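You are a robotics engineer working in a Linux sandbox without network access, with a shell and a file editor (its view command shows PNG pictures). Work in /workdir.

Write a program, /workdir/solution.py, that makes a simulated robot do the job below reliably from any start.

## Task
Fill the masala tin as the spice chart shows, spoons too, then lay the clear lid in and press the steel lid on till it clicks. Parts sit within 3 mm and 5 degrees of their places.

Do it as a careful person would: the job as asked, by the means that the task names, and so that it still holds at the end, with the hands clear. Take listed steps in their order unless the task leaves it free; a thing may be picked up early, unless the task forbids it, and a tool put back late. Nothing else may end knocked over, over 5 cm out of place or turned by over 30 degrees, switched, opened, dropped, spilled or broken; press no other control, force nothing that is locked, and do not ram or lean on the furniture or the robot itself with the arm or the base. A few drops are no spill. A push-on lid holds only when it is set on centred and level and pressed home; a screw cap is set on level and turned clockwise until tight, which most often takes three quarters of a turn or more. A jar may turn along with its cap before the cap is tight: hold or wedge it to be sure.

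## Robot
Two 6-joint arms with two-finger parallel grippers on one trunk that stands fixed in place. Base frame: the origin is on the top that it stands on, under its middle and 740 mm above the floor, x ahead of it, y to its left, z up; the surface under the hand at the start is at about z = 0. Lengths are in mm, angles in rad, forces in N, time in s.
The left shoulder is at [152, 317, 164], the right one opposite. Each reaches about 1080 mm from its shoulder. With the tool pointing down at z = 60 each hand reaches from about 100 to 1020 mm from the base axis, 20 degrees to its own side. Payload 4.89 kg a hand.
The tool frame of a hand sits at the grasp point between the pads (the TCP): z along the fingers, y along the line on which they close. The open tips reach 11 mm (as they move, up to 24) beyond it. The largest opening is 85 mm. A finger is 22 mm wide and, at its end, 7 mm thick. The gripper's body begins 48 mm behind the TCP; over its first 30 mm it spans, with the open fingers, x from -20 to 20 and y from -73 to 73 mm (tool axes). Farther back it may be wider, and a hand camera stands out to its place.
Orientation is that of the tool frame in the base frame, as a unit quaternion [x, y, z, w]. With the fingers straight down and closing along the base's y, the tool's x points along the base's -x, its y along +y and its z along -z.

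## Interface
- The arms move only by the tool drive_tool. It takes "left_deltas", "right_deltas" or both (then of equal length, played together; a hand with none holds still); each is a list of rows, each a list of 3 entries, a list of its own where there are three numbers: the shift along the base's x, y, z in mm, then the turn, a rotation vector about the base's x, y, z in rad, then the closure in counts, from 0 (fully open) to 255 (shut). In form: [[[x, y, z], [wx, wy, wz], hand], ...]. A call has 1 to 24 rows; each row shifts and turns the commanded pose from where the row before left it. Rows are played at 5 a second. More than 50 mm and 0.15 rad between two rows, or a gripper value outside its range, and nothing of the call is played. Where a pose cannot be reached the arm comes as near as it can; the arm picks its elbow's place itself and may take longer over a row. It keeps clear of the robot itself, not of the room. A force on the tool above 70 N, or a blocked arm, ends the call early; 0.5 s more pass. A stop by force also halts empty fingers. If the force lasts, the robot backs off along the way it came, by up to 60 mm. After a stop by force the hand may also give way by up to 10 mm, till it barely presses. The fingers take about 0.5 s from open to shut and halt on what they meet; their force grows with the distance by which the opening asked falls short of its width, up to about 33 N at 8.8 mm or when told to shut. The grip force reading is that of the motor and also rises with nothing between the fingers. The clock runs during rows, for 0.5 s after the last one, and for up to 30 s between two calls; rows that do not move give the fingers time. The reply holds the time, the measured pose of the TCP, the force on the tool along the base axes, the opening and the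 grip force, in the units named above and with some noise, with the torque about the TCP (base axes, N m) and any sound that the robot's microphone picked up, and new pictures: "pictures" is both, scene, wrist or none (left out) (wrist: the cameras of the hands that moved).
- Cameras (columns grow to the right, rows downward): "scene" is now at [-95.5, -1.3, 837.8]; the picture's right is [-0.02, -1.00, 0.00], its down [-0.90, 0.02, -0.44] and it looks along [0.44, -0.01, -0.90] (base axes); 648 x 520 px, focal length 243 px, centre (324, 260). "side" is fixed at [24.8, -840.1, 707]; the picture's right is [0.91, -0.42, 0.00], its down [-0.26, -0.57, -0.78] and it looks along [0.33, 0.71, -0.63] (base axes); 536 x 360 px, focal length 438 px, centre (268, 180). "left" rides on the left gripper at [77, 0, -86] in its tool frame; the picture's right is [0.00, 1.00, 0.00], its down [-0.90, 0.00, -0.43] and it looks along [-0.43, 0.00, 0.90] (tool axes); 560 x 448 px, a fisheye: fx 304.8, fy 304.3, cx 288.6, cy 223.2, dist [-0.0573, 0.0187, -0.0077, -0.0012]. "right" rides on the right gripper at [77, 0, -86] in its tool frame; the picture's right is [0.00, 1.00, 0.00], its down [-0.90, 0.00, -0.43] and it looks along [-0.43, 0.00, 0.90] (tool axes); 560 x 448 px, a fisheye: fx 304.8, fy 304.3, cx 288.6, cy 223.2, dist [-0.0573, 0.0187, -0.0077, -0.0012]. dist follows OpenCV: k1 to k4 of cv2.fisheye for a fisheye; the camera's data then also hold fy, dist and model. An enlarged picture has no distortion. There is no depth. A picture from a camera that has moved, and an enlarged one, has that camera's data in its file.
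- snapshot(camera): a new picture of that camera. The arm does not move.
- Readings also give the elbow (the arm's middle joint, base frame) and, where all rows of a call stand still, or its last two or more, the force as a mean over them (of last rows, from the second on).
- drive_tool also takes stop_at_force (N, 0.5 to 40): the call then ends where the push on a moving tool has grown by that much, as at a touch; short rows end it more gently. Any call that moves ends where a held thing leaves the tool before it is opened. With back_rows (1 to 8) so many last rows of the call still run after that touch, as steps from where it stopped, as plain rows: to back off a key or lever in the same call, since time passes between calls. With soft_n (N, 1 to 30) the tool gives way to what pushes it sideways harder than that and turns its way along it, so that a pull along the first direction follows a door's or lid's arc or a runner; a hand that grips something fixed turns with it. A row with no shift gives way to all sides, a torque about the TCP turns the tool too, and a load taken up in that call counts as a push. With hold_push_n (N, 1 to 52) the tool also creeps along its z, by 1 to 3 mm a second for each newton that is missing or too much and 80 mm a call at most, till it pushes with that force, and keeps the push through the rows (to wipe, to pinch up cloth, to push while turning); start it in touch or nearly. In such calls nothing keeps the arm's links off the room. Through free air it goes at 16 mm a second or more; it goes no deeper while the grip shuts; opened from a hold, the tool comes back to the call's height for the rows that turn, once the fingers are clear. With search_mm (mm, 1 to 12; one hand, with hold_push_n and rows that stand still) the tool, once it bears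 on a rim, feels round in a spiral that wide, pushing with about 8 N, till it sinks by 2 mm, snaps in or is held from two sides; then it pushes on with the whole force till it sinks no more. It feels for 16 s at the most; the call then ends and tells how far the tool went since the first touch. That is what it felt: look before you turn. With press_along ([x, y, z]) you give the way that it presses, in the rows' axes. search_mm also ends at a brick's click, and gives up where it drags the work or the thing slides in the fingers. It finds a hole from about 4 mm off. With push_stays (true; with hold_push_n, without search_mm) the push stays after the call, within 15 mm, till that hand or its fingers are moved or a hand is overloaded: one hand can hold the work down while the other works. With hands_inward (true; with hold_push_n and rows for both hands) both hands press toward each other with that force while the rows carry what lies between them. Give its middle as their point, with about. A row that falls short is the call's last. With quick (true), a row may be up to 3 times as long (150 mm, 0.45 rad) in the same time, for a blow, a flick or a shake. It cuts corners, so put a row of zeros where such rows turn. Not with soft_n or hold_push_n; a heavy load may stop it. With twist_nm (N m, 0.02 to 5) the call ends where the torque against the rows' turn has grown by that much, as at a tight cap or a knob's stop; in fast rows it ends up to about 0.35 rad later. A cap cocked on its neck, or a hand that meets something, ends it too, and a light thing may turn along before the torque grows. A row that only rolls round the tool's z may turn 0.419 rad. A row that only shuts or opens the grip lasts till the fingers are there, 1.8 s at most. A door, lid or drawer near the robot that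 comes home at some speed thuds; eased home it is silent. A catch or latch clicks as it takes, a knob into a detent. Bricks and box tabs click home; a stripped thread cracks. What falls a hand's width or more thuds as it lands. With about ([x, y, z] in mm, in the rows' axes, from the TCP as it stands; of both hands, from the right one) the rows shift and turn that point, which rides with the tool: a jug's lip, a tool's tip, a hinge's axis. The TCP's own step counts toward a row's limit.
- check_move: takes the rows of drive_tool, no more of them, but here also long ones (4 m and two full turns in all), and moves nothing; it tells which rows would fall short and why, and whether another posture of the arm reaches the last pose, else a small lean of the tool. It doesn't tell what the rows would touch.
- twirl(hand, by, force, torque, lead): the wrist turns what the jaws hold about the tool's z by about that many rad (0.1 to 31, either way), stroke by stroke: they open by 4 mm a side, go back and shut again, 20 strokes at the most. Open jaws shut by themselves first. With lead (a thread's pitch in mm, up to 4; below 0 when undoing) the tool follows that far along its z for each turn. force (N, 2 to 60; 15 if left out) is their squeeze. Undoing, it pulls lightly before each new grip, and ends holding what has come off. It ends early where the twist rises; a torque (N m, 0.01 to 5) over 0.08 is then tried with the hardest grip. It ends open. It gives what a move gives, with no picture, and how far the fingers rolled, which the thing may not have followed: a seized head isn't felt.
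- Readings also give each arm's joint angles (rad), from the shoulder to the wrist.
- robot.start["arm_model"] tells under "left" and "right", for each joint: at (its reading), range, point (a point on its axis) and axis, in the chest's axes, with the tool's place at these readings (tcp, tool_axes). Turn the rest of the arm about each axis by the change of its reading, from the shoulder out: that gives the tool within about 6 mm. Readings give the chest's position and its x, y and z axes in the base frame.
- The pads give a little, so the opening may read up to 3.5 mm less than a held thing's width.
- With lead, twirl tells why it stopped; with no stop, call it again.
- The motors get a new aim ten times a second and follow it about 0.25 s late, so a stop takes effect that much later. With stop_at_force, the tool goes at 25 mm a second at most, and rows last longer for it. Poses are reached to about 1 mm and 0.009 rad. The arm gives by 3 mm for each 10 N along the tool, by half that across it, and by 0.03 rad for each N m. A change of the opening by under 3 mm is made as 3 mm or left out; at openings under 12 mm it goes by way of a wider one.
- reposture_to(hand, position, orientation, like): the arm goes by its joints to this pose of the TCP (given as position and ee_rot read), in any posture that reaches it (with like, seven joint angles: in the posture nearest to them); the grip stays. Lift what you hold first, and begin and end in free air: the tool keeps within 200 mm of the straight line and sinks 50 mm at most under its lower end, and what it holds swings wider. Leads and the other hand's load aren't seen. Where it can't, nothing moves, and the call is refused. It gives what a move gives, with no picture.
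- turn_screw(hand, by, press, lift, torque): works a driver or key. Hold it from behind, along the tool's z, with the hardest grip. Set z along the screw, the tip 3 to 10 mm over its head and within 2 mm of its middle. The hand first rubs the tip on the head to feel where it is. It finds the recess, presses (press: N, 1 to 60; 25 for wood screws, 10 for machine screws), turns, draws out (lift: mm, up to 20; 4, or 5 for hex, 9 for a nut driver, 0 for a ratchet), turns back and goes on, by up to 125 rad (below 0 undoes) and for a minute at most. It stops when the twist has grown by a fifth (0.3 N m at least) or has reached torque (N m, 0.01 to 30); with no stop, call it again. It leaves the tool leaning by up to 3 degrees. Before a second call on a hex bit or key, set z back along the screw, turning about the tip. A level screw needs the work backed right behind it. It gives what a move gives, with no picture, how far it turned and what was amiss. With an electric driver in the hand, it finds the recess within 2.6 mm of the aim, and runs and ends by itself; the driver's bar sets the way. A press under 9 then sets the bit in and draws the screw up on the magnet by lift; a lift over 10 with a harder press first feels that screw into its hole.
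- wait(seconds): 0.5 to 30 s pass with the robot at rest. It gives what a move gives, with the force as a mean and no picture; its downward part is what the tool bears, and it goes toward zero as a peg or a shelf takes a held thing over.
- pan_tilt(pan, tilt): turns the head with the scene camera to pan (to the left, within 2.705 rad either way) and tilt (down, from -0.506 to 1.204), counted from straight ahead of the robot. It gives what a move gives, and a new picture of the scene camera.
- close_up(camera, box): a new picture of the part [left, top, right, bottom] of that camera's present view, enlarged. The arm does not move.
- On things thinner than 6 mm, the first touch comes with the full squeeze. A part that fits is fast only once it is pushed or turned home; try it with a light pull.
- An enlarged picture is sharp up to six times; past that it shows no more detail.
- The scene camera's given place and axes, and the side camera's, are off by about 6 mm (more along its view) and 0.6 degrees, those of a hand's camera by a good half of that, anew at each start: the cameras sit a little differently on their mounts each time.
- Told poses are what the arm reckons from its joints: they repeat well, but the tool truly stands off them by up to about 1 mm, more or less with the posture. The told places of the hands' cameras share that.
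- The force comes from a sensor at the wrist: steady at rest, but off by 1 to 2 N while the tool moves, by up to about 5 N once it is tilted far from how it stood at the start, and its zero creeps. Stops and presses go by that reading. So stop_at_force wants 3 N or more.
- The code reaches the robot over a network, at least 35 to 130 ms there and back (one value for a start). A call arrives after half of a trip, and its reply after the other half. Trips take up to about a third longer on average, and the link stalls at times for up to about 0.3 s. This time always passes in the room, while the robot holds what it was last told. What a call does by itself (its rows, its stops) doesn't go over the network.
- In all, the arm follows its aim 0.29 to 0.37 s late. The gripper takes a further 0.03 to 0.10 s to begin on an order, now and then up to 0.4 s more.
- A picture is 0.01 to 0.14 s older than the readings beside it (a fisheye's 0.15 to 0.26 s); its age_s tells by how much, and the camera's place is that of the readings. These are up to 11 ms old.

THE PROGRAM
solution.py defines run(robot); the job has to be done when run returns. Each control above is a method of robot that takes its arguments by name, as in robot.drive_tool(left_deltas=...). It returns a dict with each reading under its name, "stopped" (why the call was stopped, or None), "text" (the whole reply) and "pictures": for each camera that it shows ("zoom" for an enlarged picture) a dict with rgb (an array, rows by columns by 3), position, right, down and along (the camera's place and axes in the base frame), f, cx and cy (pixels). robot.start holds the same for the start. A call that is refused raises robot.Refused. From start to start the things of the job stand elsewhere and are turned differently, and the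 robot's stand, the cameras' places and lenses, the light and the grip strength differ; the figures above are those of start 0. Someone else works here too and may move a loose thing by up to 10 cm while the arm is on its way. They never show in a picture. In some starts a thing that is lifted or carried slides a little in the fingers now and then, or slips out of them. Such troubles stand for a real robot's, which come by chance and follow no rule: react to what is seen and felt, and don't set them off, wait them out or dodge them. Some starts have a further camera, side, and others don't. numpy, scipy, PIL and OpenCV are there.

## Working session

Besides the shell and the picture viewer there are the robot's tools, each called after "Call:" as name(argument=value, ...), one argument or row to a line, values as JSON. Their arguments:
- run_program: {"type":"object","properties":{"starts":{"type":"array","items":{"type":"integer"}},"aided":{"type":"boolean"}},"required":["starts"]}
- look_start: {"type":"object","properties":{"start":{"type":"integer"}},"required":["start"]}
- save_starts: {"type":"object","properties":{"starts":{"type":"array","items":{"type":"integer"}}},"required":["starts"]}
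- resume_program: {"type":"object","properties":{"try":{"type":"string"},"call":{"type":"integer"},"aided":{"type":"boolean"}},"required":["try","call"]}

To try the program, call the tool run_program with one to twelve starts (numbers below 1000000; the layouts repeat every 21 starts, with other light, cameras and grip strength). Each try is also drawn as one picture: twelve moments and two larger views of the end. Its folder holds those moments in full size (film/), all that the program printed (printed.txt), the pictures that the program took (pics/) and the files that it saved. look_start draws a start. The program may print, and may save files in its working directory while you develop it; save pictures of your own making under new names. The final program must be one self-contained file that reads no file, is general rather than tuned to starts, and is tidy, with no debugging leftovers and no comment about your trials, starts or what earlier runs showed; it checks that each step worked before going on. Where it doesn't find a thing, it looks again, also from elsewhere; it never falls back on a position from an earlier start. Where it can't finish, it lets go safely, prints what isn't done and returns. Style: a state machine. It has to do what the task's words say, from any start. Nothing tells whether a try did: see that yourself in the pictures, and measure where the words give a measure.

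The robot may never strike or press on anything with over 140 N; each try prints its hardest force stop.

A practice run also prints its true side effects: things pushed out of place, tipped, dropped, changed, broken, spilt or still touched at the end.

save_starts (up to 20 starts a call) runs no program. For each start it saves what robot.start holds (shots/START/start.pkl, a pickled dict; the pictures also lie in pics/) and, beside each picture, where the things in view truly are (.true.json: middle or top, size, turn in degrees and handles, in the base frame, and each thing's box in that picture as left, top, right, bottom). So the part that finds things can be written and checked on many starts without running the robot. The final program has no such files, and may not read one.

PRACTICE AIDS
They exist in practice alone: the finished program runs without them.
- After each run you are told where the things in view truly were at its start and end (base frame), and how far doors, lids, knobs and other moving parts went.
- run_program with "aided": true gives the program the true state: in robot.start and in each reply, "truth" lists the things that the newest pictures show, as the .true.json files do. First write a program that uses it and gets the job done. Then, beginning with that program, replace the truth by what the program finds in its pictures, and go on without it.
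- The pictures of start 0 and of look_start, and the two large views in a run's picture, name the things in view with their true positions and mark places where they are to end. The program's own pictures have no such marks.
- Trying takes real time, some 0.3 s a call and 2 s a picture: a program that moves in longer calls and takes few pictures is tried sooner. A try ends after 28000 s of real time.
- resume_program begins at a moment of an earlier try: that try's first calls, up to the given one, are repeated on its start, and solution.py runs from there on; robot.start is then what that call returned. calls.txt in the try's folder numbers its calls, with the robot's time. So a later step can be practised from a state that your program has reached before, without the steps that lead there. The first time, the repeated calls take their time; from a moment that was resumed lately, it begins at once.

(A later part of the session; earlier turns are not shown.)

View /workdir/v/m0.png

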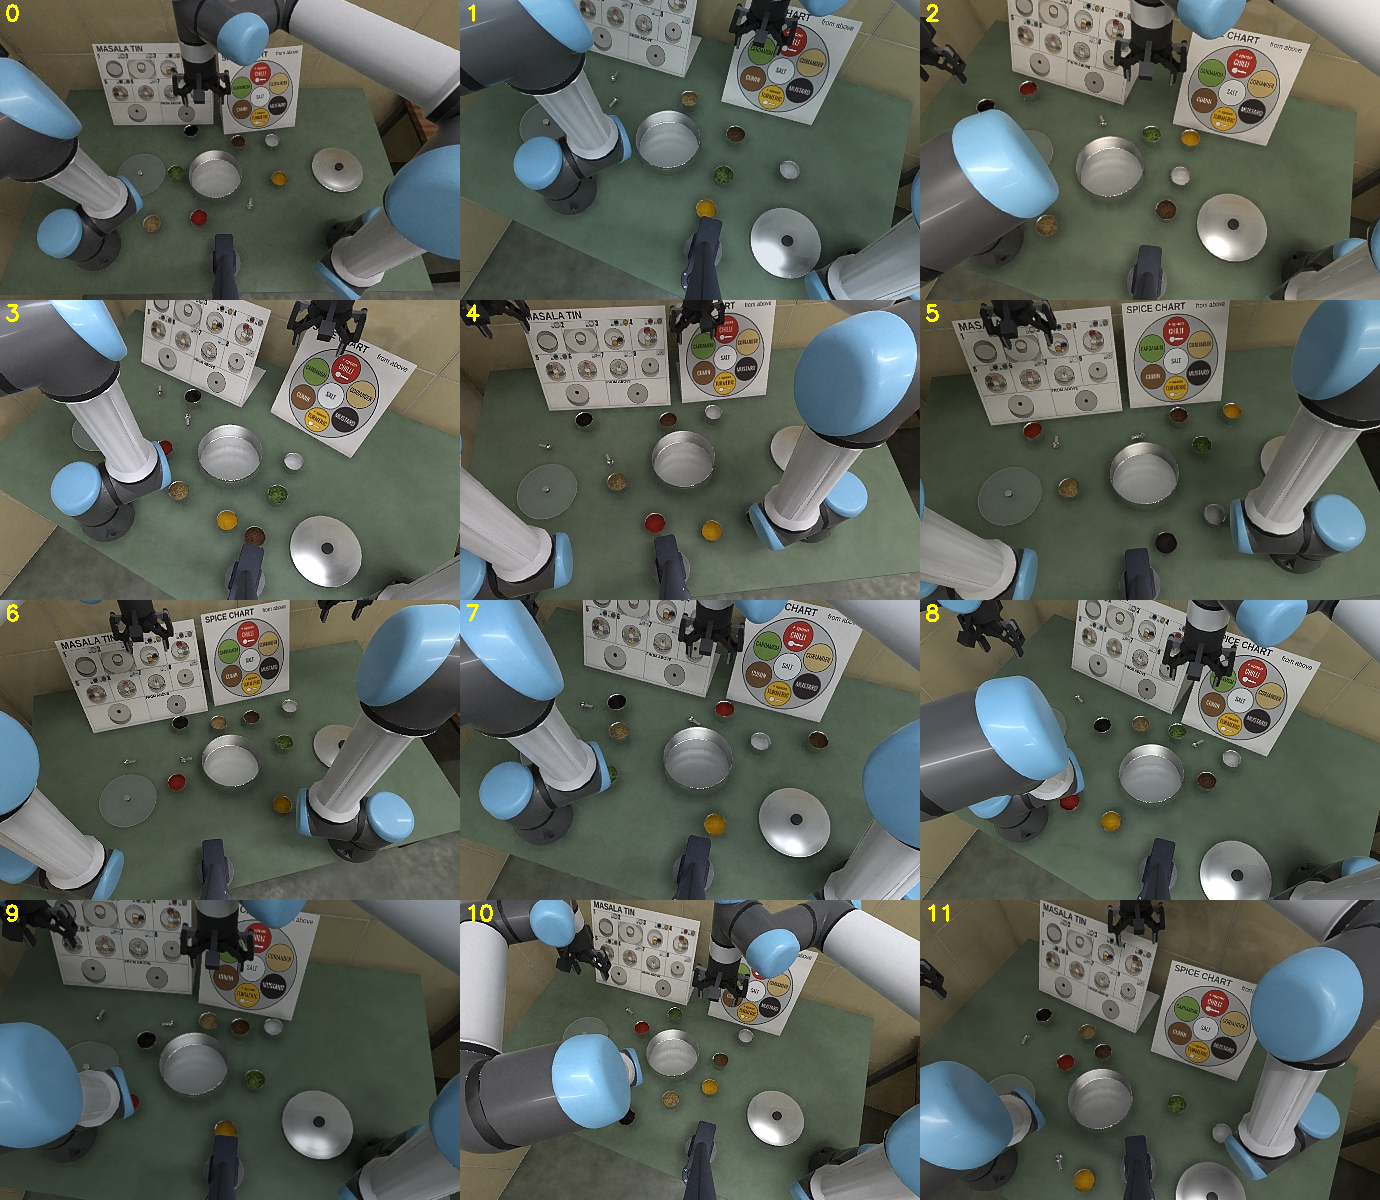

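```bash
cd /workdir; sed -n 151,400p v/lay.txt | cut -c1-150
```

```text
--- 10 ['scene', 'right', 'left', 'side'] [375.3, 459.9, 271.8] [382.6, 68.1, 282.1] [0.1, 0.0, 163.9] [0.298, 1.18]
    cardamom cup [475.0, 235.0, 20.0] [58.0, 58.0, 40.0] -153.0 0 [0.0, 40.0] 
    chilli cup [376.0, 339.0, 20.0] [58.0, 58.0, 40.0] -152.0 0 [0.0, 40.0] 
    clear inner lid [297.0, 555.0, 9.0] [181.0, 181.0, 18.0] 82.0 0 [0.0, 18.0] 
    coriander cup [132.0, 142.0, 20.0] [58.0, 58.0, 40.0] -78.0 0 [0.0, 40.0] 
    cumin cup [325.0, 13.0, 20.0] [58.0, 58.0, 40.0] 77.0 0 [0.0, 40.0] 
    masala tin [294.0, 186.0, 33.0] [190.0, 190.0, 66.0] -94.0 0 [0.0, 66.0] 
    masala tin leaflet [655.0, 418.0, 133.0] [420.0, 193.0, 265.0] -92.0 0 [0.0, 265.0] 
    masala tin lid [180.0, -216.0, 18.0] [198.0, 198.0, 36.0] -155.0 0 [0.0, 36.0] 
    mustard cup [30.0, 263.0, 20.0] [58.0, 58.0, 40.0] -58.0 0 [0.0, 40.0] 
    salt cup [451.0, -55.0, 20.0] [58.0, 58.0, 40.0] -132.0 0 [0.0, 40.0] 
    spice chart [619.0, -42.0, 133.0] [300.0, 193.0, 265.0] -93.0 0 [0.0, 265.0] 
    spice spoon [153.0, 323.0, 5.0] [42.0, 20.0, 10.0] -175.0 0 [0.0, 11.0] 
    spice spoon [457.0, 431.0, 5.0] [42.0, 20.0, 10.0] -117.0 0 [0.0, 11.0] 
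    turmeric cup [211.0, 24.0, 20.0] [58.0, 58.0, 40.0] -84.0 0 [0.0, 40.0] 
--- 11 ['scene', 'right', 'left', 'side'] [405.1, 471.8, 319.0] [558.6, -52.2, 304.5] [0.1, -0.0, 164.1] [-0.103, 1.141]
    cardamom cup [174.0, -133.0, 20.0] [58.0, 58.0, 40.0] -160.0 0 [0.0, 40.0] 
    chilli cup [351.0, 202.0, 20.0] [58.0, 58.0, 40.0] 130.0 0 [0.0, 40.0] 
    clear inner lid [252.0, 396.0, 9.0] [181.0, 181.0, 18.0] -43.0 0 [0.0, 18.0] 
    coriander cup [462.0, 132.0, 20.0] [58.0, 58.0, 40.0] -126.0 0 [0.0, 40.0] 
    cumin cup [378.0, 82.0, 20.0] [58.0, 58.0, 40.0] -129.0 0 [0.0, 40.0] 
    masala tin [207.0, 93.0, 33.0] [190.0, 190.0, 66.0] -125.0 0 [0.0, 66.0] 
    masala tin leaflet [659.0, 90.0, 133.0] [420.0, 193.0, 265.0] -124.0 0 [0.0, 265.0] 
    masala tin lid [-94.0, -188.0, 18.0] [198.0, 198.0, 36.0] -131.0 0 [0.0, 36.0] 
    mustard cup [547.0, 282.0, 20.0] [58.0, 58.0, 40.0] -37.0 0 [0.0, 40.0] 
    salt cup [72.0, -249.0, 20.0] [58.0, 58.0, 40.0] 15.0 0 [0.0, 40.0] 
    spice chart [400.0, -255.0, 133.0] [300.0, 193.0, 265.0] -118.0 0 [0.0, 265.0] 
    spice spoon [44.0, 223.0, 5.0] [42.0, 20.0, 10.0] -168.0 0 [0.0, 11.0] 
    spice spoon [474.0, 353.0, 5.0] [42.0, 20.0, 10.0] 161.0 0 [0.0, 11.0] 
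    turmeric cup [-17.0, 147.0, 20.0] [58.0, 58.0, 40.0] -14.0 0 [0.0, 40.0] 
--- 12 ['scene', 'right', 'left', 'side'] [408.1, 536.7, 293.2] [474.9, 9.4, 319.0] [-0.1, -0.1, 163.8] [0.36, 1.178]
    cardamom cup [345.0, -7.0, 20.0] [58.0, 58.0, 40.0] 107.0 0 [0.0, 40.0] 
    chilli cup [58.0, 283.0, 20.0] [58.0, 58.0, 40.0] 78.0 0 [0.0, 40.0] 
    clear inner lid [301.0, 569.0, 9.0] [181.0, 181.0, 18.0] 146.0 0 [0.0, 18.0] 
    coriander cup [85.0, 159.0, 20.0] [58.0, 58.0, 40.0] 111.0 0 [0.0, 40.0] 
    cumin cup [431.0, 9.0, 20.0] [58.0, 58.0, 40.0] 81.0 0 [0.0, 40.0] 
    masala tin [264.0, 148.0, 33.0] [190.0, 190.0, 66.0] -87.0 0 [0.0, 66.0] 
    masala tin leaflet [566.0, 406.0, 133.0] [420.0, 193.0, 265.0] -84.0 0 [0.0, 265.0] 
    masala tin lid [162.0, -188.0, 18.0] [198.0, 198.0, 36.0] 102.0 0 [0.0, 36.0] 
    mustard cup [261.0, 375.0, 20.0] [58.0, 58.0, 40.0] -180.0 0 [0.0, 40.0] 
    salt cup [358.0, -104.0, 20.0] [58.0, 58.0, 40.0] 36.0 0 [0.0, 40.0] 
    spice chart [609.0, 12.0, 133.0] [300.0, 193.0, 265.0] -84.0 0 [0.0, 265.0] 
    spice spoon [420.0, 182.0, 5.0] [42.0, 20.0, 10.0] 34.0 0 [0.0, 11.0] 
    spice spoon [431.0, 253.0, 5.0] [42.0, 20.0, 10.0] 22.0 0 [0.0, 11.0] 
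    turmeric cup [125.0, -10.0, 20.0] [58.0, 58.0, 40.0] 77.0 0 [0.0, 40.0] 
--- 13 ['scene', 'right', 'left', 'side'] [583.8, 154.8, 338.3] [586.3, -319.5, 347.1] [-0.1, 0.2, 164.1] [-0.262, 1.201]
    cardamom cup [482.0, -239.0, 20.0] [58.0, 58.0, 40.0] 12.0 0 [0.0, 40.0] 
    chilli cup [213.0, 57.0, 20.0] [58.0, 58.0, 40.0] 106.0 0 [0.0, 40.0] 
    clear inner lid [59.0, 174.0, 9.0] [181.0, 181.0, 18.0] -72.0 0 [0.0, 18.0] 
    coriander cup [128.0, -112.0, 20.0] [58.0, 58.0, 40.0] -62.0 0 [0.0, 40.0] 
    cumin cup [456.0, 29.0, 20.0] [58.0, 58.0, 40.0] 136.0 0 [0.0, 40.0] 
    masala tin [317.0, -99.0, 33.0] [190.0, 190.0, 66.0] -70.0 0 [0.0, 66.0] 
    masala tin leaflet [579.0, 290.0, 133.0] [420.0, 193.0, 265.0] -79.0 0 [0.0, 265.0] 
    masala tin lid [388.0, -482.0, 18.0] [198.0, 198.0, 36.0] 169.0 0 [0.0, 36.0] 
    mustard cup [335.0, 93.0, 20.0] [58.0, 58.0, 40.0] -73.0 0 [0.0, 40.0] 
    salt cup [134.0, -209.0, 20.0] [58.0, 58.0, 40.0] 91.0 0 [0.0, 40.0] 
    spice chart [687.0, -163.0, 133.0] [300.0, 193.0, 265.0] -79.0 0 [0.0, 265.0] 
    spice spoon [295.0, 172.0, 5.0] [42.0, 20.0, 10.0] -31.0 0 [0.0, 11.0] 
    spice spoon [412.0, 161.0, 5.0] [42.0, 20.0, 10.0] 75.0 0 [0.0, 11.0] 
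    turmeric cup [498.0, -136.0, 20.0] [58.0, 58.0, 40.0] 74.0 0 [0.0, 40.0] 
--- 14 ['scene', 'right', 'left', 'side'] [609.3, 516.3, 268.5] [559.3, -34.4, 339.3] [0.1, -0.1, 163.9] [0.159, 1.159]
    cardamom cup [469.0, -43.0, 20.0] [58.0, 58.0, 40.0] -67.0 0 [0.0, 40.0] 
    chilli cup [369.0, 252.0, 20.0] [58.0, 58.0, 40.0] -98.0 0 [0.0, 40.0] 
    clear inner lid [366.0, 488.0, 9.0] [181.0, 181.0, 18.0] -77.0 0 [0.0, 18.0] 
    coriander cup [267.0, 245.0, 20.0] [58.0, 58.0, 40.0] -119.0 0 [0.0, 40.0] 
    cumin cup [484.0, 193.0, 20.0] [58.0, 58.0, 40.0] 13.0 0 [0.0, 40.0] 
    masala tin [321.0, 69.0, 33.0] [190.0, 190.0, 66.0] -106.0 0 [0.0, 66.0] 
    masala tin leaflet [699.0, 258.0, 133.0] [420.0, 193.0, 265.0] -107.0 0 [0.0, 265.0] 
    masala tin lid [140.0, -224.0, 18.0] [198.0, 198.0, 36.0] -161.0 0 [0.0, 36.0] 
    mustard cup [502.0, 284.0, 20.0] [58.0, 58.0, 40.0] 155.0 0 [0.0, 40.0] 
    salt cup [108.0, -9.0, 20.0] [58.0, 58.0, 40.0] 21.0 0 [0.0, 40.0] 
    spice chart [605.0, -174.0, 133.0] [300.0, 193.0, 265.0] -101.0 0 [0.0, 265.0] 
    spice spoon [502.0, 86.0, 5.0] [42.0, 20.0, 10.0] -23.0 0 [0.0, 11.0] 
    spice spoon [539.0, 454.0, 5.0] [42.0, 20.0, 10.0] 18.0 0 [0.0, 11.0] 
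    turmeric cup [119.0, 88.0, 20.0] [58.0, 58.0, 40.0] 9.0 0 [0.0, 40.0] 
--- 15 ['scene', 'right', 'left', 'side'] [411.3, 535.3, 340.1] [385.6, 46.5, 353.6] [-0.1, -0.0, 164.0] [0.141, 1.152]
    cardamom cup [457.0, 166.0, 20.0] [58.0, 58.0, 40.0] -135.0 0 [0.0, 40.0] 
    chilli cup [438.0, 477.0, 20.0] [58.0, 58.0, 40.0] 176.0 0 [0.0, 40.0] 
    clear inner lid [217.0, 477.0, 9.0] [181.0, 181.0, 18.0] -3.0 0 [0.0, 18.0] 
    coriander cup [100.0, 215.0, 20.0] [58.0, 58.0, 40.0] -78.0 0 [0.0, 40.0] 
    cumin cup [462.0, 6.0, 20.0] [58.0, 58.0, 40.0] -64.0 0 [0.0, 40.0] 
    masala tin [297.0, 133.0, 33.0] [190.0, 190.0, 66.0] -92.0 0 [0.0, 66.0] 
    masala tin leaflet [628.0, 333.0, 133.0] [420.0, 193.0, 265.0] -92.0 0 [0.0, 265.0] 
    masala tin lid [274.0, -267.0, 18.0] [198.0, 198.0, 36.0] 109.0 0 [0.0, 36.0] 
    mustard cup [178.0, 329.0, 20.0] [58.0, 58.0, 40.0] -165.0 0 [0.0, 40.0] 
    salt cup [275.0, -23.0, 20.0] [58.0, 58.0, 40.0] -76.0 0 [0.0, 40.0] 
    spice chart [630.0, -72.0, 133.0] [300.0, 193.0, 265.0] -84.0 0 [0.0, 265.0] 
    spice spoon [273.0, 302.0, 5.0] [42.0, 20.0, 10.0] 101.0 0 [0.0, 11.0] 
    spice spoon [434.0, 330.0, 5.0] [42.0, 20.0, 10.0] 159.0 0 [0.0, 11.0] 
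    turmeric cup [108.0, -35.0, 20.0] [58.0, 58.0, 40.0] 40.0 0 [0.0, 40.0] 
--- 16 ['scene', 'right', 'left', 'side'] [535.4, 166.7, 356.8] [644.4, -285.3, 255.3] [-0.2, -0.1, 164.0] [-0.319, 1.201]
    cardamom cup [418.0, -148.0, 20.0] [58.0, 58.0, 40.0] 90.0 0 [0.0, 40.0] 
    chilli cup [101.0, 32.0, 20.0] [58.0, 58.0, 40.0] -156.0 0 [0.0, 40.0] 
    clear inner lid [111.0, 218.0, 9.0] [181.0, 181.0, 18.0] 97.0 0 [0.0, 18.0] 
    coriander cup [457.0, 14.0, 20.0] [58.0, 58.0, 40.0] 160.0 0 [0.0, 40.0] 
    cumin cup [456.0, -288.0, 20.0] [58.0, 58.0, 40.0] -32.0 0 [0.0, 40.0] 
    masala tin [191.0, -105.0, 33.0] [190.0, 190.0, 66.0] -79.0 0 [0.0, 66.0] 
    masala tin leaflet [610.0, 154.0, 133.0] [420.0, 193.0, 265.0] -75.0 0 [0.0, 265.0] 
    masala tin lid [304.0, -522.0, 18.0] [198.0, 198.0, 36.0] 61.0 0 [0.0, 36.0] 
    mustard cup [372.0, 202.0, 20.0] [58.0, 58.0, 40.0] 105.0 0 [0.0, 40.0] 
    salt cup [527.0, -421.0, 20.0] [58.0, 58.0, 40.0] 83.0 0 [0.0, 40.0] 
    spice chart [657.0, -250.0, 133.0] [300.0, 193.0, 265.0] -82.0 0 [0.0, 265.0] 
    spice spoon [319.0, 50.0, 5.0] [42.0, 20.0, 10.0] 120.0 0 [0.0, 11.0] 
    spice spoon [341.0, 124.0, 5.0] [42.0, 20.0, 10.0] -161.0 0 [0.0, 11.0] 
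    turmeric cup [356.0, -34.0, 20.0] [58.0, 58.0, 40.0] 160.0 0 [0.0, 40.0] 
--- 17 ['scene', 'right', 'left', 'side'] [448.7, 406.9, 260.7] [558.3, -54.2, 265.9] [0.1, 0.0, 163.9] [0.133, 1.066]
    cardamom cup [465.0, -76.0, 20.0] [58.0, 58.0, 40.0] 60.0 0 [0.0, 40.0] 
    chilli cup [316.0, 248.0, 20.0] [58.0, 58.0, 40.0] -162.0 0 [0.0, 40.0] 
    clear inner lid [324.0, 539.0, 9.0] [181.0, 181.0, 18.0] 96.0 0 [0.0, 18.0] 
    coriander cup [183.0, 200.0, 20.0] [58.0, 58.0, 40.0] 169.0 0 [0.0, 40.0] 
    cumin cup [411.0, 245.0, 20.0] [58.0, 58.0, 40.0] 155.0 0 [0.0, 40.0] 
    masala tin [329.0, 96.0, 33.0] [190.0, 190.0, 66.0] -94.0 0 [0.0, 66.0] 
    masala tin leaflet [663.0, 359.0, 133.0] [420.0, 193.0, 265.0] -94.0 0 [0.0, 265.0] 
    masala tin lid [153.0, -253.0, 18.0] [198.0, 198.0, 36.0] -174.0 0 [0.0, 36.0] 
    mustard cup [504.0, 351.0, 20.0] [58.0, 58.0, 40.0] 66.0 0 [0.0, 40.0] 
    salt cup [374.0, -198.0, 20.0] [58.0, 58.0, 40.0] 79.0 0 [0.0, 40.0] 
    spice chart [645.0, -41.0, 133.0] [300.0, 193.0, 265.0] -97.0 0 [0.0, 265.0] 
    spice spoon [303.0, 333.0, 5.0] [42.0, 20.0, 10.0] -30.0 0 [0.0, 11.0] 
    spice spoon [373.0, 367.0, 5.0] [42.0, 20.0, 10.0] 19.0 0 [0.0, 11.0] 
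    turmeric cup [92.0, -34.0, 20.0] [58.0, 58.0, 40.0] 4.0 0 [0.0, 40.0] 
--- 18 ['scene', 'right', 'left', 'side'] [393.5, 450.3, 345.8] [387.3, 29.5, 324.8] [-0.0, 0.0, 163.9] [0.236, 1.105]
    cardamom cup [332.0, -67.0, 20.0] [58.0, 58.0, 40.0] -103.0 0 [0.0, 40.0] 
    chilli cup [114.0, 157.0, 20.0] [58.0, 58.0, 40.0] -118.0 0 [0.0, 40.0] 
    clear inner lid [270.0, 516.0, 9.0] [181.0, 181.0, 18.0] 39.0 0 [0.0, 18.0] 
    coriander cup [246.0, 327.0, 20.0] [58.0, 58.0, 40.0] -48.0 0 [0.0, 40.0] 
    cumin cup [439.0, -79.0, 20.0] [58.0, 58.0, 40.0] -2.0 0 [0.0, 40.0] 
    masala tin [320.0, 129.0, 33.0] [190.0, 190.0, 66.0] -102.0 0 [0.0, 66.0] 
    masala tin leaflet [691.0, 324.0, 133.0] [420.0, 193.0, 265.0] -101.0 0 [0.0, 265.0] 
    masala tin lid [234.0, -251.0, 18.0] [198.0, 198.0, 36.0] -104.0 0 [0.0, 36.0] 
    mustard cup [530.0, 294.0, 20.0] [58.0, 58.0, 40.0] -14.0 0 [0.0, 40.0] 
    salt cup [119.0, 56.0, 20.0] [58.0, 58.0, 40.0] -131.0 0 [0.0, 40.0] 
    spice chart [601.0, -183.0, 133.0] [300.0, 193.0, 265.0] -111.0 0 [0.0, 265.0] 
    spice spoon [467.0, 353.0, 5.0] [42.0, 20.0, 10.0] -140.0 0 [0.0, 11.0] 
    spice spoon [527.0, 524.0, 5.0] [42.0, 20.0, 10.0] -60.0 0 [0.0, 11.0] 
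    turmeric cup [485.0, 141.0, 20.0] [58.0, 58.0, 40.0] 137.0 0 [0.0, 40.0] 
--- 19 ['scene', 'right', 'left', 'side'] [477.4, 391.9, 287.7] [556.3, -72.2, 343.2] [0.0, -0.1, 163.9] [0.339, 1.164]
    cardamom cup [455.0, -87.0, 20.0] [58.0, 58.0, 40.0] 128.0 0 [0.0, 40.0] 
    chilli cup [355.0, 357.0, 20.0] [58.0, 58.0, 40.0] 0.0 0 [0.0, 40.0] 
    clear inner lid [224.0, 536.0, 9.0] [181.0, 181.0, 18.0] 168.0 0 [0.0, 18.0] 
    coriander cup [180.0, 285.0, 20.0] [58.0, 58.0, 40.0] -20.0 0 [0.0, 40.0] 
    cumin cup [481.0, 31.0, 20.0] [58.0, 58.0, 40.0] 84.0 0 [0.0, 40.0] 
    masala tin [321.0, 114.0, 33.0] [190.0, 190.0, 66.0] 81.0 0 [0.0, 66.0] 
    masala tin leaflet [688.0, 329.0, 133.0] [420.0, 193.0, 265.0] -95.0 0 [0.0, 265.0] 
    masala tin lid [171.0, -190.0, 18.0] [198.0, 198.0, 36.0] 98.0 0 [0.0, 36.0] 
    mustard cup [479.0, 426.0, 20.0] [58.0, 58.0, 40.0] 157.0 0 [0.0, 40.0] 
    salt cup [60.0, 106.0, 20.0] [58.0, 58.0, 40.0] -51.0 0 [0.0, 40.0] 
    spice chart [619.0, -116.0, 133.0] [300.0, 193.0, 265.0] -96.0 0 [0.0, 265.0] 
    spice spoon [365.0, 567.0, 5.0] [42.0, 20.0, 10.0] 40.0 0 [0.0, 11.0] 
    spice spoon [494.0, 138.0, 5.0] [42.0, 20.0, 10.0] 72.0 0 [0.0, 11.0] 
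    turmeric cup [439.0, -214.0, 20.0] [58.0, 58.0, 40.0] -80.0 0 [0.0, 40.0] 
--- 20 ['scene', 'right', 'left', 'side'] [629.0, 395.2, 271.7] [554.1, -88.5, 323.1] [-0.1, 0.1, 163.9] [-0.143, 1.162]
    cardamom cup [489.0, 66.0, 20.0] [58.0, 58.0, 40.0] -85.0 0 [0.0, 40.0] 
    chilli cup [151.0, -98.0, 20.0] [58.0, 58.0, 40.0] -5.0 0 [0.0, 40.0] 
    clear inner lid [151.0, 177.0, 9.0] [181.0, 181.0, 18.0] 51.0 0 [0.0, 18.0] 
    coriander cup [499.0, -70.0, 20.0] [58.0, 58.0, 40.0] -162.0 0 [0.0, 40.0] 
    cumin cup [488.0, -168.0, 20.0] [58.0, 58.0, 40.0] 74.0 0 [0.0, 40.0] 
    masala tin [331.0, -90.0, 33.0] [190.0, 190.0, 66.0] -91.0 0 [0.0, 66.0] 
    masala tin leaflet [675.0, 146.0, 133.0] [420.0, 193.0, 265.0] -95.0 0 [0.0, 265.0] 
    masala tin lid [297.0, -448.0, 18.0] [198.0, 198.0, 36.0] -85.0 0 [0.0, 36.0] 
    mustard cup [331.0, 95.0, 20.0] [58.0, 58.0, 40.0] 145.0 0 [0.0, 40.0] 
    salt cup [366.0, -262.0, 20.0] [58.0, 58.0, 40.0] 112.0 0 [0.0, 40.0] 
    spice chart [651.0, -230.0, 133.0] [300.0, 193.0, 265.0] -95.0 0 [0.0, 265.0] 
    spice spoon [415.0, 54.0, 5.0] [42.0, 20.0, 10.0] 71.0 0 [0.0, 11.0] 
    spice spoon [488.0, 363.0, 5.0] [42.0, 20.0, 10.0] 65.0 0 [0.0, 11.0] 
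    turmeric cup [70.0, -145.0, 20.0] [58.0, 58.0, 40.0] 89.0 0 [0.0, 40.0] 
--- 21 ['scene', 'right', 'left', 'side'] [434.0, 432.7, 357.3] [388.0, 16.6, 335.5] [-0.0, 0.1, 164.0] [-0.073, 1.131]
    cardamom cup [319.0, 175.0, 20.0] [58.0, 58.0, 40.0] 91.0 0 [0.0, 40.0] 
    chilli cup [145.0, 83.0, 20.0] [58.0, 58.0, 40.0] -47.0 0 [0.0, 40.0] 
    clear inner lid [331.0, 313.0, 9.0] [181.0, 181.0, 18.0] -179.0 0 [0.0, 18.0] 
    coriander cup [128.0, 239.0, 20.0] [58.0, 58.0, 40.0] -9.0 0 [0.0, 40.0] 
    cumin cup [451.0, -62.0, 20.0] [58.0, 58.0, 40.0] -159.0 0 [0.0, 40.0] 
    masala tin [300.0, 27.0, 33.0] [190.0, 190.0, 66.0] -90.0 0 [0.0, 66.0] 
    masala tin leaflet [662.0, 247.0, 133.0] [420.0, 193.0, 265.0] -90.0 0 [0.0, 265.0] 
    masala tin lid [338.0, -436.0, 18.0] [198.0, 198.0, 36.0] 4.0 0 [0.0, 36.0] 
    mustard cup [506.0, 125.0, 20.0] [58.0, 58.0, 40.0] -104.0 0 [0.0, 40.0] 
    salt cup [454.0, -195.0, 20.0] [58.0, 58.0, 40.0] -123.0 0 [0.0, 40.0] 
    spice chart [625.0, -144.0, 133.0] [300.0, 193.0, 265.0] -83.0 0 [0.0, 265.0] 
    spice spoon [203.0, -96.0, 5.0] [42.0, 20.0, 10.0] -8.0 0 [0.0, 11.0] 
    spice spoon [301.0, 473.0, 5.0] [42.0, 20.0, 10.0] -162.0 0 [0.0, 11.0] 
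    turmeric cup [288.0, -204.0, 20.0] [58.0, 58.0, 40.0] -134.0 0 [0.0, 40.0] 
--- 22 ['scene', 'right', 'left', 'side'] [477.8, 634.5, 306.5] [385.0, 52.8, 327.5] [-0.0, 0.1, 164.2] [0.265, 1.208]
--- 23 ['scene', 'right', 'left', 'side'] [371.1, 568.3, 291.9] [472.0, 50.9, 266.9] [0.0, 0.1, 163.8] [0.131, 1.147]
--- 24 ['scene', 'right', 'left', 'side'] [409.0, 531.4, 260.5] [474.3, -10.6, 299.5] [-0.1, 0.2, 164.0] [0.258, 1.148]
--- 25 ['scene', 'right', 'left', 'side'] [626.0, 336.2, 331.8] [559.3, -244.3, 295.4] [0.1, -0.0, 164.0] [-0.302, 1.08]
--- 26 ['scene', 'right', 'left', 'side'] [525.6, 195.8, 324.0] [628.5, -309.4, 317.5] [-0.1, 0.1, 164.0] [-0.059, 1.14]
--- 27 ['scene', 'right', 'left', 'side'] [546.8, 125.5, 327.5] [555.7, -276.4, 354.1] [-0.1, 0.0, 164.1] [-0.211, 1.096]
--- 28 ['scene', 'right', 'left', 'side'] [405.4, 539.1, 282.4] [466.9, 84.6, 308.6] [0.1, 0.2, 164.0] [0.265, 1.087]
--- 29 ['scene', 'right', 'left', 'side'] [381.6, 499.9, 305.2] [385.7, 42.9, 299.4] [0.0, 0.1, 164.1] [0.173, 1.216]
--- 30 ['scene', 'right', 'left', 'side'] [475.5, 552.0, 303.1] [383.5, 63.1, 276.6] [-0.0, 0.0, 164.1] [0.077, 1.122]
--- 31 ['scene', 'right', 'left', 'side'] [370.8, 466.5, 250.4] [473.8, 27.6, 262.4] [-0.0, -0.1, 164.0] [0.293, 1.183]
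--- 32 ['scene', 'right', 'left', 'side'] [446.8, 468.5, 276.1] [388.1, 14.8, 340.9] [0.1, 0.0, 164.0] [0.065, 1.199]
--- 33 ['scene', 'right', 'left', 'side'] [365.0, 486.4, 282.5] [383.7, 58.8, 285.7] [0.0, -0.0, 163.8] [0.405, 1.171]
--- 34 ['scene', 'right', 'left', 'side'] [544.7, 135.1, 292.9] [513.3, -226.2, 335.6] [0.0, -0.1, 164.1] [-0.185, 1.197]
--- 35 ['scene', 'right', 'left', 'side'] [426.1, 486.9, 312.0] [557.1, -64.5, 297.7] [-0.1, 0.0, 164.0] [0.145, 1.187]
--- 36 ['scene', 'right', 'left', 'side'] [486.4, 611.6, 258.5] [382.9, 65.3, 315.8] [-0.1, -0.1, 164.1] [0.154, 1.152]
--- 37 ['scene', 'right', 'left', 'side'] [508.8, 235.9, 271.0] [598.5, -301.0, 264.2] [0.0, -0.1, 164.1] [-0.194, 1.105]
--- 38 ['scene', 'right', 'left', 'side'] [495.5, 584.9, 301.4] [386.8, 36.4, 309.4] [-0.1, -0.0, 164.0] [0.192, 1.155]
--- 39 ['scene', 'right', 'left', 'side'] [468.8, 479.4, 267.3] [387.5, 29.1, 342.9] [-0.3, 0.1, 163.9] [0.218, 1.108]
```

View /workdir/v/m1.png

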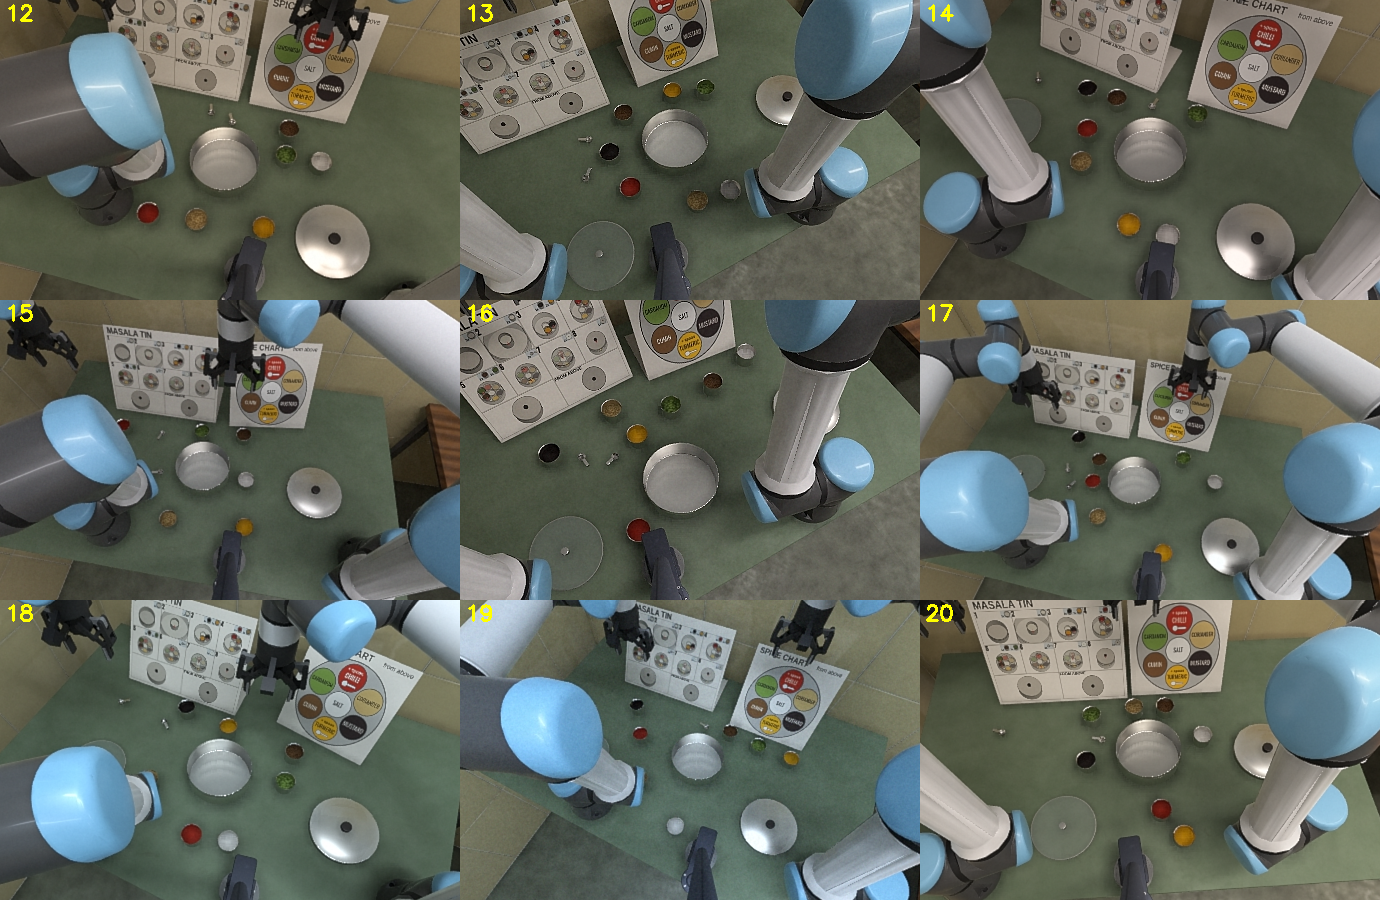

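```bash
cd /workdir; cat > solution.py <<'E'
import numpy as np
def run(robot):
    print(robot.start.keys())
    print(robot.start.get('truth'))
    r=robot.pan_tilt(pan=0.0,tilt=0.9)
    print(r['text'])
    T=r['truth']
    print(T)
    if isinstance(T,dict): T=T.get('things',T)
    for t in T:
        if t['name'] in('spice chart','masala tin leaflet') and 'box' in t:
            r=robot.close_up(camera='scene',box=t['box'])
            print(r['text'],{k:(v if k!='rgb' else v.shape) for k,v in r['pictures']['zoom'].items()})
E
```

```text
(no output)
```

Call:
run_program(
  starts=[5],
  aided=true,
)

```text
start 5: the program ran to its end; ended at 1 s after 1 calls; force stops 0; side effects: none; picture: runs/003_start5/film.png
truly, at the start (base frame, mm): masala tin middle [290.0, -43.0, 33.0], turned -86.0 degrees; salt cup middle [157.0, -217.0, 20.0], turned -146.0 degrees; turmeric cup middle [483.0, -339.0, 20.0], turned 112.0 degrees; mustard cup middle [95.0, -77.0, 20.0], turned 0.0 degrees; coriander cup middle [278.0, 169.0, 20.0], turned 123.0 degrees; chilli cup middle [481.0, 276.0, 20.0], turned -88.0 degrees; cardamom cup middle [373.0, -224.0, 20.0], turned -79.0 degrees; cumin cup middle [486.0, -172.0, 20.0], turned 144.0 degrees; spice spoon middle [442.0, -40.0, 5.0], turned 99.0 degrees; spice spoon middle [450.0, 213.0, 5.0], turned -5.0 degrees; clear inner lid middle [290.0, 345.0, 9.0], turned 65.0 degrees; masala tin lid middle [296.0, -487.0, 18.0], turned -7.0 degrees; masala tin leaflet middle [640.0, 213.0, 133.0], turned -89.0 degrees; spice chart middle [650.0, -177.0, 133.0], turned -91.0 degrees
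truly, at the end (base frame, mm): masala tin middle [290.0, -43.0, 33.0], turned -86.0 degrees; salt cup middle [157.0, -217.0, 20.0], turned -146.0 degrees; turmeric cup middle [483.0, -339.0, 20.0], turned 112.0 degrees; mustard cup middle [95.0, -77.0, 20.0], turned 0.0 degrees; coriander cup middle [278.0, 169.0, 20.0], turned 123.0 degrees; chilli cup middle [481.0, 276.0, 20.0], turned -88.0 degrees; cardamom cup middle [373.0, -224.0, 20.0], turned -79.0 degrees; cumin cup middle [486.0, -172.0, 20.0], turned 144.0 degrees; spice spoon middle [442.0, -40.0, 5.0], turned 99.0 degrees; spice spoon middle [450.0, 213.0, 5.0], turned -5.0 degrees; clear inner lid middle [290.0, 345.0, 9.0], turned 65.0 degrees; masala tin lid middle [296.0, -487.0, 18.0], turned -7.0 degrees; masala tin leaflet middle [640.0, 213.0, 133.0], turned -89.0 degrees; spice chart middle [650.0, -177.0, 133.0], turned -91.0 degrees
.1
left_gripper_force: 0.0
left_joint angles: [0.183, 0.016, 0.0, 1.627, 1.642, 1.571, 0.185]
left_elbow: [65.1, 412.1, 589.0]
right_position: [652.4, -364.8, 315.0]
right_ee_rot: [0.001, 1.0, 0.001, 0.0]
right_force: [0.0, 0.1, 0.0]
right_wrist_torque: [0.0, -0.01, 0.0]
right_grip_width: 85.1
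right_gripper_force: 0.1
right_joint angles: [-0.134, 0.209, 0.0, 1.421, 1.628, 1.569, -0.133]
right_elbow: [148.0, -425.1, 580.1]
chest position: [-0.0, -0.0, 163.9]
chest axes: [[1.0, 0.0, 0.0], [0.0, 1.0, 0.0], [0.0, 0.0, 1.0]]
head pan, tilt: [0.002, 0.901]
[{'name': 'masala tin', 'centre': [290.0, -43.0, 33.0], 'size': [190.0, 190.0, 66.0], 'yaw': -86.0, 'tilt': 0, 'foot_top_z': [0.0, 66.0]}, {'name': 'salt cup', 'centre': [157.0, -217.0, 20.0], 'size': [58.0, 58.0, 40.0], 'yaw': -146.0, 'tilt': 0, 'foot_top_z': [0.0, 40.0]}, {'name': 'turmeric cup', 'centre': [483.0, -339.0, 20.0], 'size': [58.0, 58.0, 40.0], 'yaw': 112.0, 'tilt': 0, 'foot_top_z': [0.0, 40.0]}, {'name': 'mustard cup', 'centre': [95.0, -77.0, 20.0], 'size': [58.0, 58.0, 40.0], 'yaw': 0.0, 'tilt': 0, 'foot_top_z': [0.0, 40.0]}, {'name': 'coriander cup', 'centre': [278.0, 169.0, 20.0], 'size': [58.0, 58.0, 40.0], 'yaw': 123.0, 'tilt': 0, 'foot_top_z': [0.0, 40.0]}, {'name': 'chilli cup', 'centre': [481.0, 276.0, 20.0], 'size': [58.0, 58.0, 40.0], 'yaw': -88.0, 'tilt': 0, 'foot_top_z': [0.0, 40.0]}, {'name': 'cardamom cup', 'centre': [373.0, -224.0, 20.0], 'size': [58.0, 58.0, 40.0], 'yaw': -79.0, 'tilt': 0, 'foot_top_z': [0.0, 40.0]}, {'name': 'cumin cup', 'centre': [486.0, -172.0, 20.0], 'size': [58.0, 58.0, 40.0], 'yaw': 144.0, 'tilt': 0, 'foot_top_z': [0.0, 40.0]}, {'name': 'spice spoon', 'centre': [442.0, -40.0, 5.0], 'size': [42.0, 20.0, 10.0], 'yaw': 99.0, 'tilt': 0, 'foot_top_z': [0.0, 11.0]}, {'name': 'spice spoon', 'centre': [450.0, 213.0, 5.0], 'size': [42.0, 20.0, 10.0], 'yaw': -5.0, 'tilt': 0, 'foot_top_z': [0.0, 11.0]}, {'name': 'clear inner lid', 'centre': [290.0, 345.0, 9.0], 'size': [181.0, 181.0, 18.0], 'yaw': 65.0, 'tilt': 0, 'foot_top_z': [0.0, 18.0]}, {'name': 'masala tin lid', 'centre':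 [296.0, -487.0, 18.0], 'size': [198.0, 198.0, 36.0], 'yaw': -7.0, 'tilt': 0, 'foot_top_z': [0.0, 36.0]}, {'name': 'masala tin leaflet', 'centre': [640.0, 213.0, 133.0], 'size': [420.0, 193.0, 265.0], 'yaw': -89.0, 'tilt': 0, 'foot_top_z': [0.0, 265.0]}, {'name': 'spice chart', 'centre': [650.0, -177.0, 133.0], 'size': [300.0, 193.0, 265.0], 'yaw': -91.0, 'tilt': 0, 'foot_top_z': [0.0, 265.0]}]
```

```bash
cd /workdir; cat > solution.py <<'E'
import numpy as np
def proj(p,P):
    d=np.array(P,float)-p['position']
    z=d@p['along']
    return np.array([p['cx']+p['f']*(d@p['right'])/z,p['cy']+p['f']*(d@p['down'])/z])
def run(robot):
    r=robot.drive_tool(left_deltas=[[[0,25,10],[0,0,0],0]]*16)
    r=robot.pan_tilt(pan=0.0,tilt=0.9)
    p=r['pictures']['scene']
    for t in r['truth']:
        c=proj(p,t['centre'])
        if t['name']=='spice chart':
            r=robot.close_up(camera='scene',box=[c[0]-55,c[1]-60,c[0]+55,c[1]+60])
            print(r['text'],{k:(v if k!='rgb' else v.shape) for k,v in r['pictures']['zoom'].items()})
        if t['name']=='masala tin leaflet':
            r=robot.close_up(camera='scene',box=[c[0]-80,c[1]-60,c[0]+80,c[1]+60])
            for a in (-1,0):
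              for b in (-1,0):
                r=robot.close_up(camera='scene',box=[c[0]+80*a,c[1]+60*b,c[0]+80*a+80,c[1]+60*b+60])
E
```

```text
(no output)
```

Call:
run_program(
  starts=[5],
  aided=true,
)

```text
start 5: the program ran to its end; ended at 5 s after 3 calls; force stops 0; side effects: none; picture: runs/004_start5/film.png
truly, at the start (base frame, mm): masala tin middle [290.0, -43.0, 33.0], turned -86.0 degrees; salt cup middle [157.0, -217.0, 20.0], turned -146.0 degrees; turmeric cup middle [483.0, -339.0, 20.0], turned 112.0 degrees; mustard cup middle [95.0, -77.0, 20.0], turned 0.0 degrees; coriander cup middle [278.0, 169.0, 20.0], turned 123.0 degrees; chilli cup middle [481.0, 276.0, 20.0], turned -88.0 degrees; cardamom cup middle [373.0, -224.0, 20.0], turned -79.0 degrees; cumin cup middle [486.0, -172.0, 20.0], turned 144.0 degrees; spice spoon middle [442.0, -40.0, 5.0], turned 99.0 degrees; spice spoon middle [450.0, 213.0, 5.0], turned -5.0 degrees; clear inner lid middle [290.0, 345.0, 9.0], turned 65.0 degrees; masala tin lid middle [296.0, -487.0, 18.0], turned -7.0 degrees; masala tin leaflet middle [640.0, 213.0, 133.0], turned -89.0 degrees; spice chart middle [650.0, -177.0, 133.0], turned -91.0 degrees
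truly, at the end (base frame, mm): masala tin middle [290.0, -43.0, 33.0], turned -86.0 degrees; salt cup middle [157.0, -217.0, 20.0], turned -146.0 degrees; turmeric cup middle [483.0, -339.0, 20.0], turned 112.0 degrees; mustard cup middle [95.0, -77.0, 20.0], turned 0.0 degrees; coriander cup middle [278.0, 169.0, 20.0], turned 123.0 degrees; chilli cup middle [481.0, 276.0, 20.0], turned -88.0 degrees; cardamom cup middle [373.0, -224.0, 20.0], turned -79.0 degrees; cumin cup middle [486.0, -172.0, 20.0], turned 144.0 degrees; spice spoon middle [442.0, -40.0, 5.0], turned 99.0 degrees; spice spoon middle [450.0, 213.0, 5.0], turned -5.0 degrees; clear inner lid middle [290.0, 345.0, 9.0], turned 65.0 degrees; masala tin lid middle [296.0, -487.0, 18.0], turned -7.0 degrees; spice chart middle [650.0, -177.0, 133.0], turned -91.0 degrees
4.33 times; it has an f, cx and cy of its own {'position': array([-8.080e+01,  1.000e-01,  8.534e+02]), 'right': array([ 0.0014, -1.    ,  0.    ]), 'down': array([-0.7833, -0.0011, -0.6216]), 'along': array([ 0.6216,  0.0008, -0.7833]), 'f': 1368.9, 'cx': 84.8, 'cy': 427.7, 'age_s': 0.118, 'rgb': (520, 648, 3)}
```

```bash
cd /workdir; ls -R runs/004_start5; cat runs/004_start5/calls.txt
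```

```text
runs/004_start5:
calls.txt
film
film.png
pics
printed.txt
solution.py

runs/004_start5/film:
00_0s.png
01_0s.png
02_0s.png
03_5s.png
04_5s.png
05_5s.png
06_5s.png
07_5s.png
08_5s.png
09_5s.png
10_5s.png
11_5s.png

runs/004_start5/pics:
000_left.json
000_left.png
000_right.json
000_right.png
000_scene.json
000_scene.png
000_side.json
000_side.png
002_scene.json
002_scene.png
003_zoom.json
003_zoom.png
1 3.9 s drive_tool
2 5.1 s pan_tilt
3 5.2 s close_up
```

View /workdir/runs/004_start5/pics/003_zoom.png

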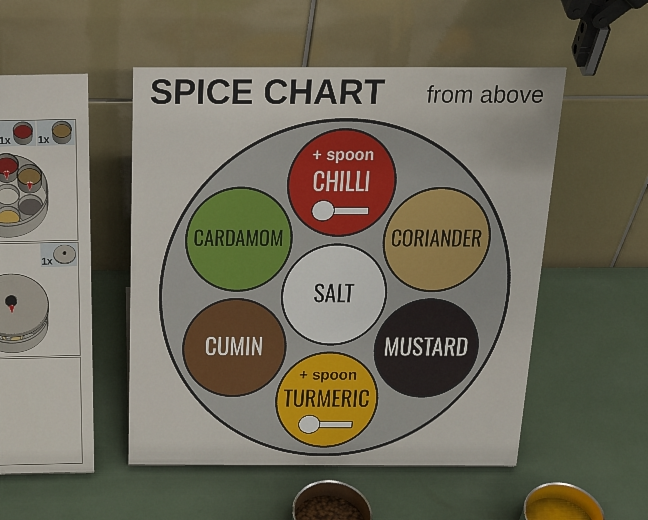

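View /workdir/runs/004_start5/film.png

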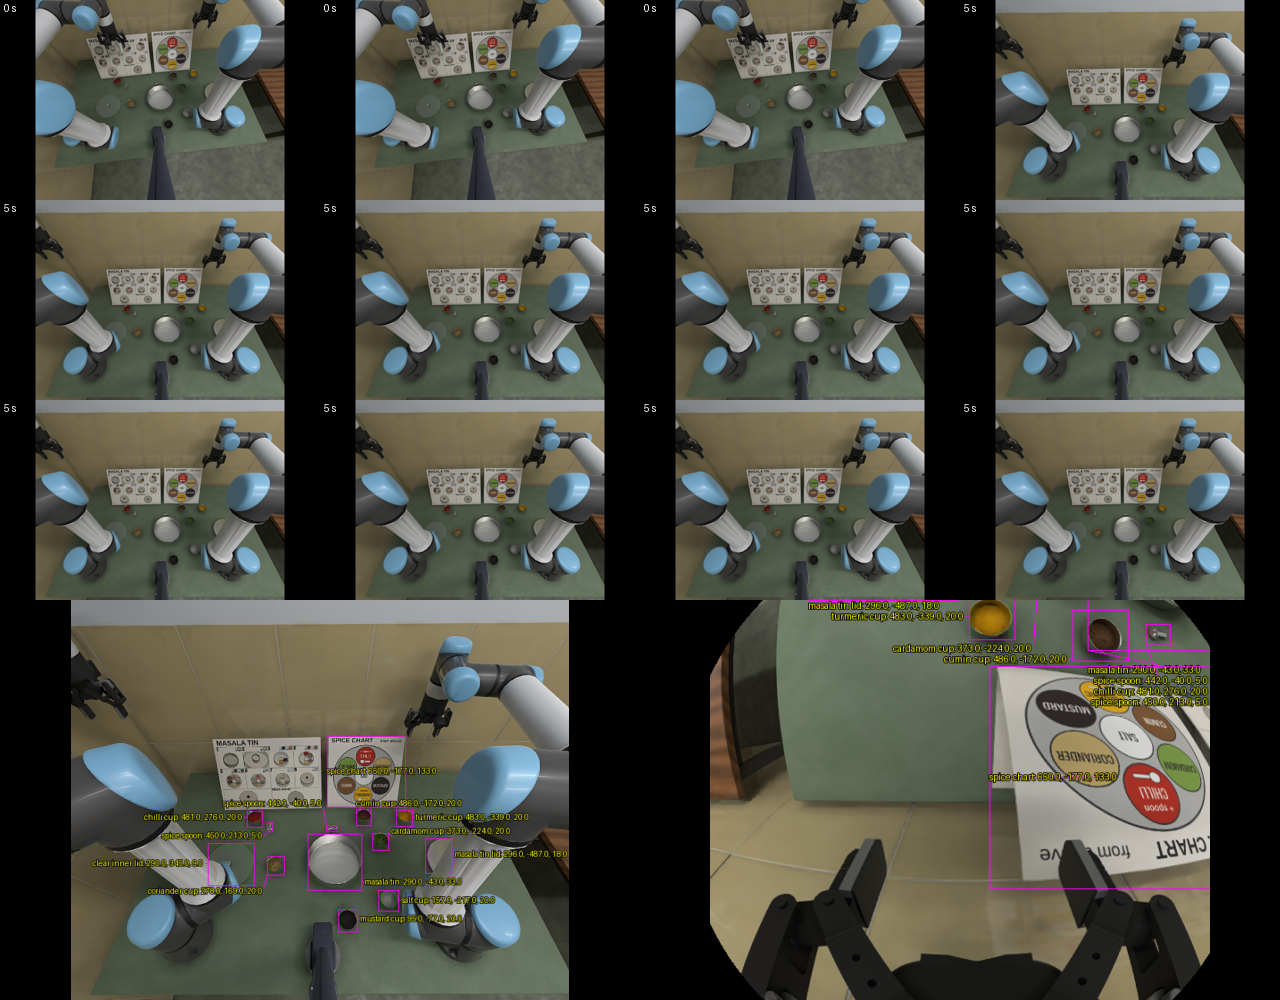

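```bash
cd /workdir; cat > solution.py <<'E'
import numpy as np
def proj(p,P):
    d=np.array(P,float)-p['position']
    z=d@p['along']
    return np.array([p['cx']+p['f']*(d@p['right'])/z,p['cy']+p['f']*(d@p['down'])/z])
def run(robot):
    r=robot.drive_tool(left_deltas=[[[0,25,10],[0,0,0],0]]*16)
    r=robot.pan_tilt(pan=0.25,tilt=0.8)
    p=r['pictures']['scene']
    c=proj(p,[640,213,133])
    r=robot.close_up(camera='scene',box=[c[0]-70,c[1]-55,c[0]+70,c[1]+55])
    for a in (-1,0):
      for b in (-1,0):
        r=robot.close_up(camera='scene',box=[c[0]+70*a,c[1]+50*b,c[0]+70*a+70,c[1]+50*b+50])
E
```

```text
(no output)
```

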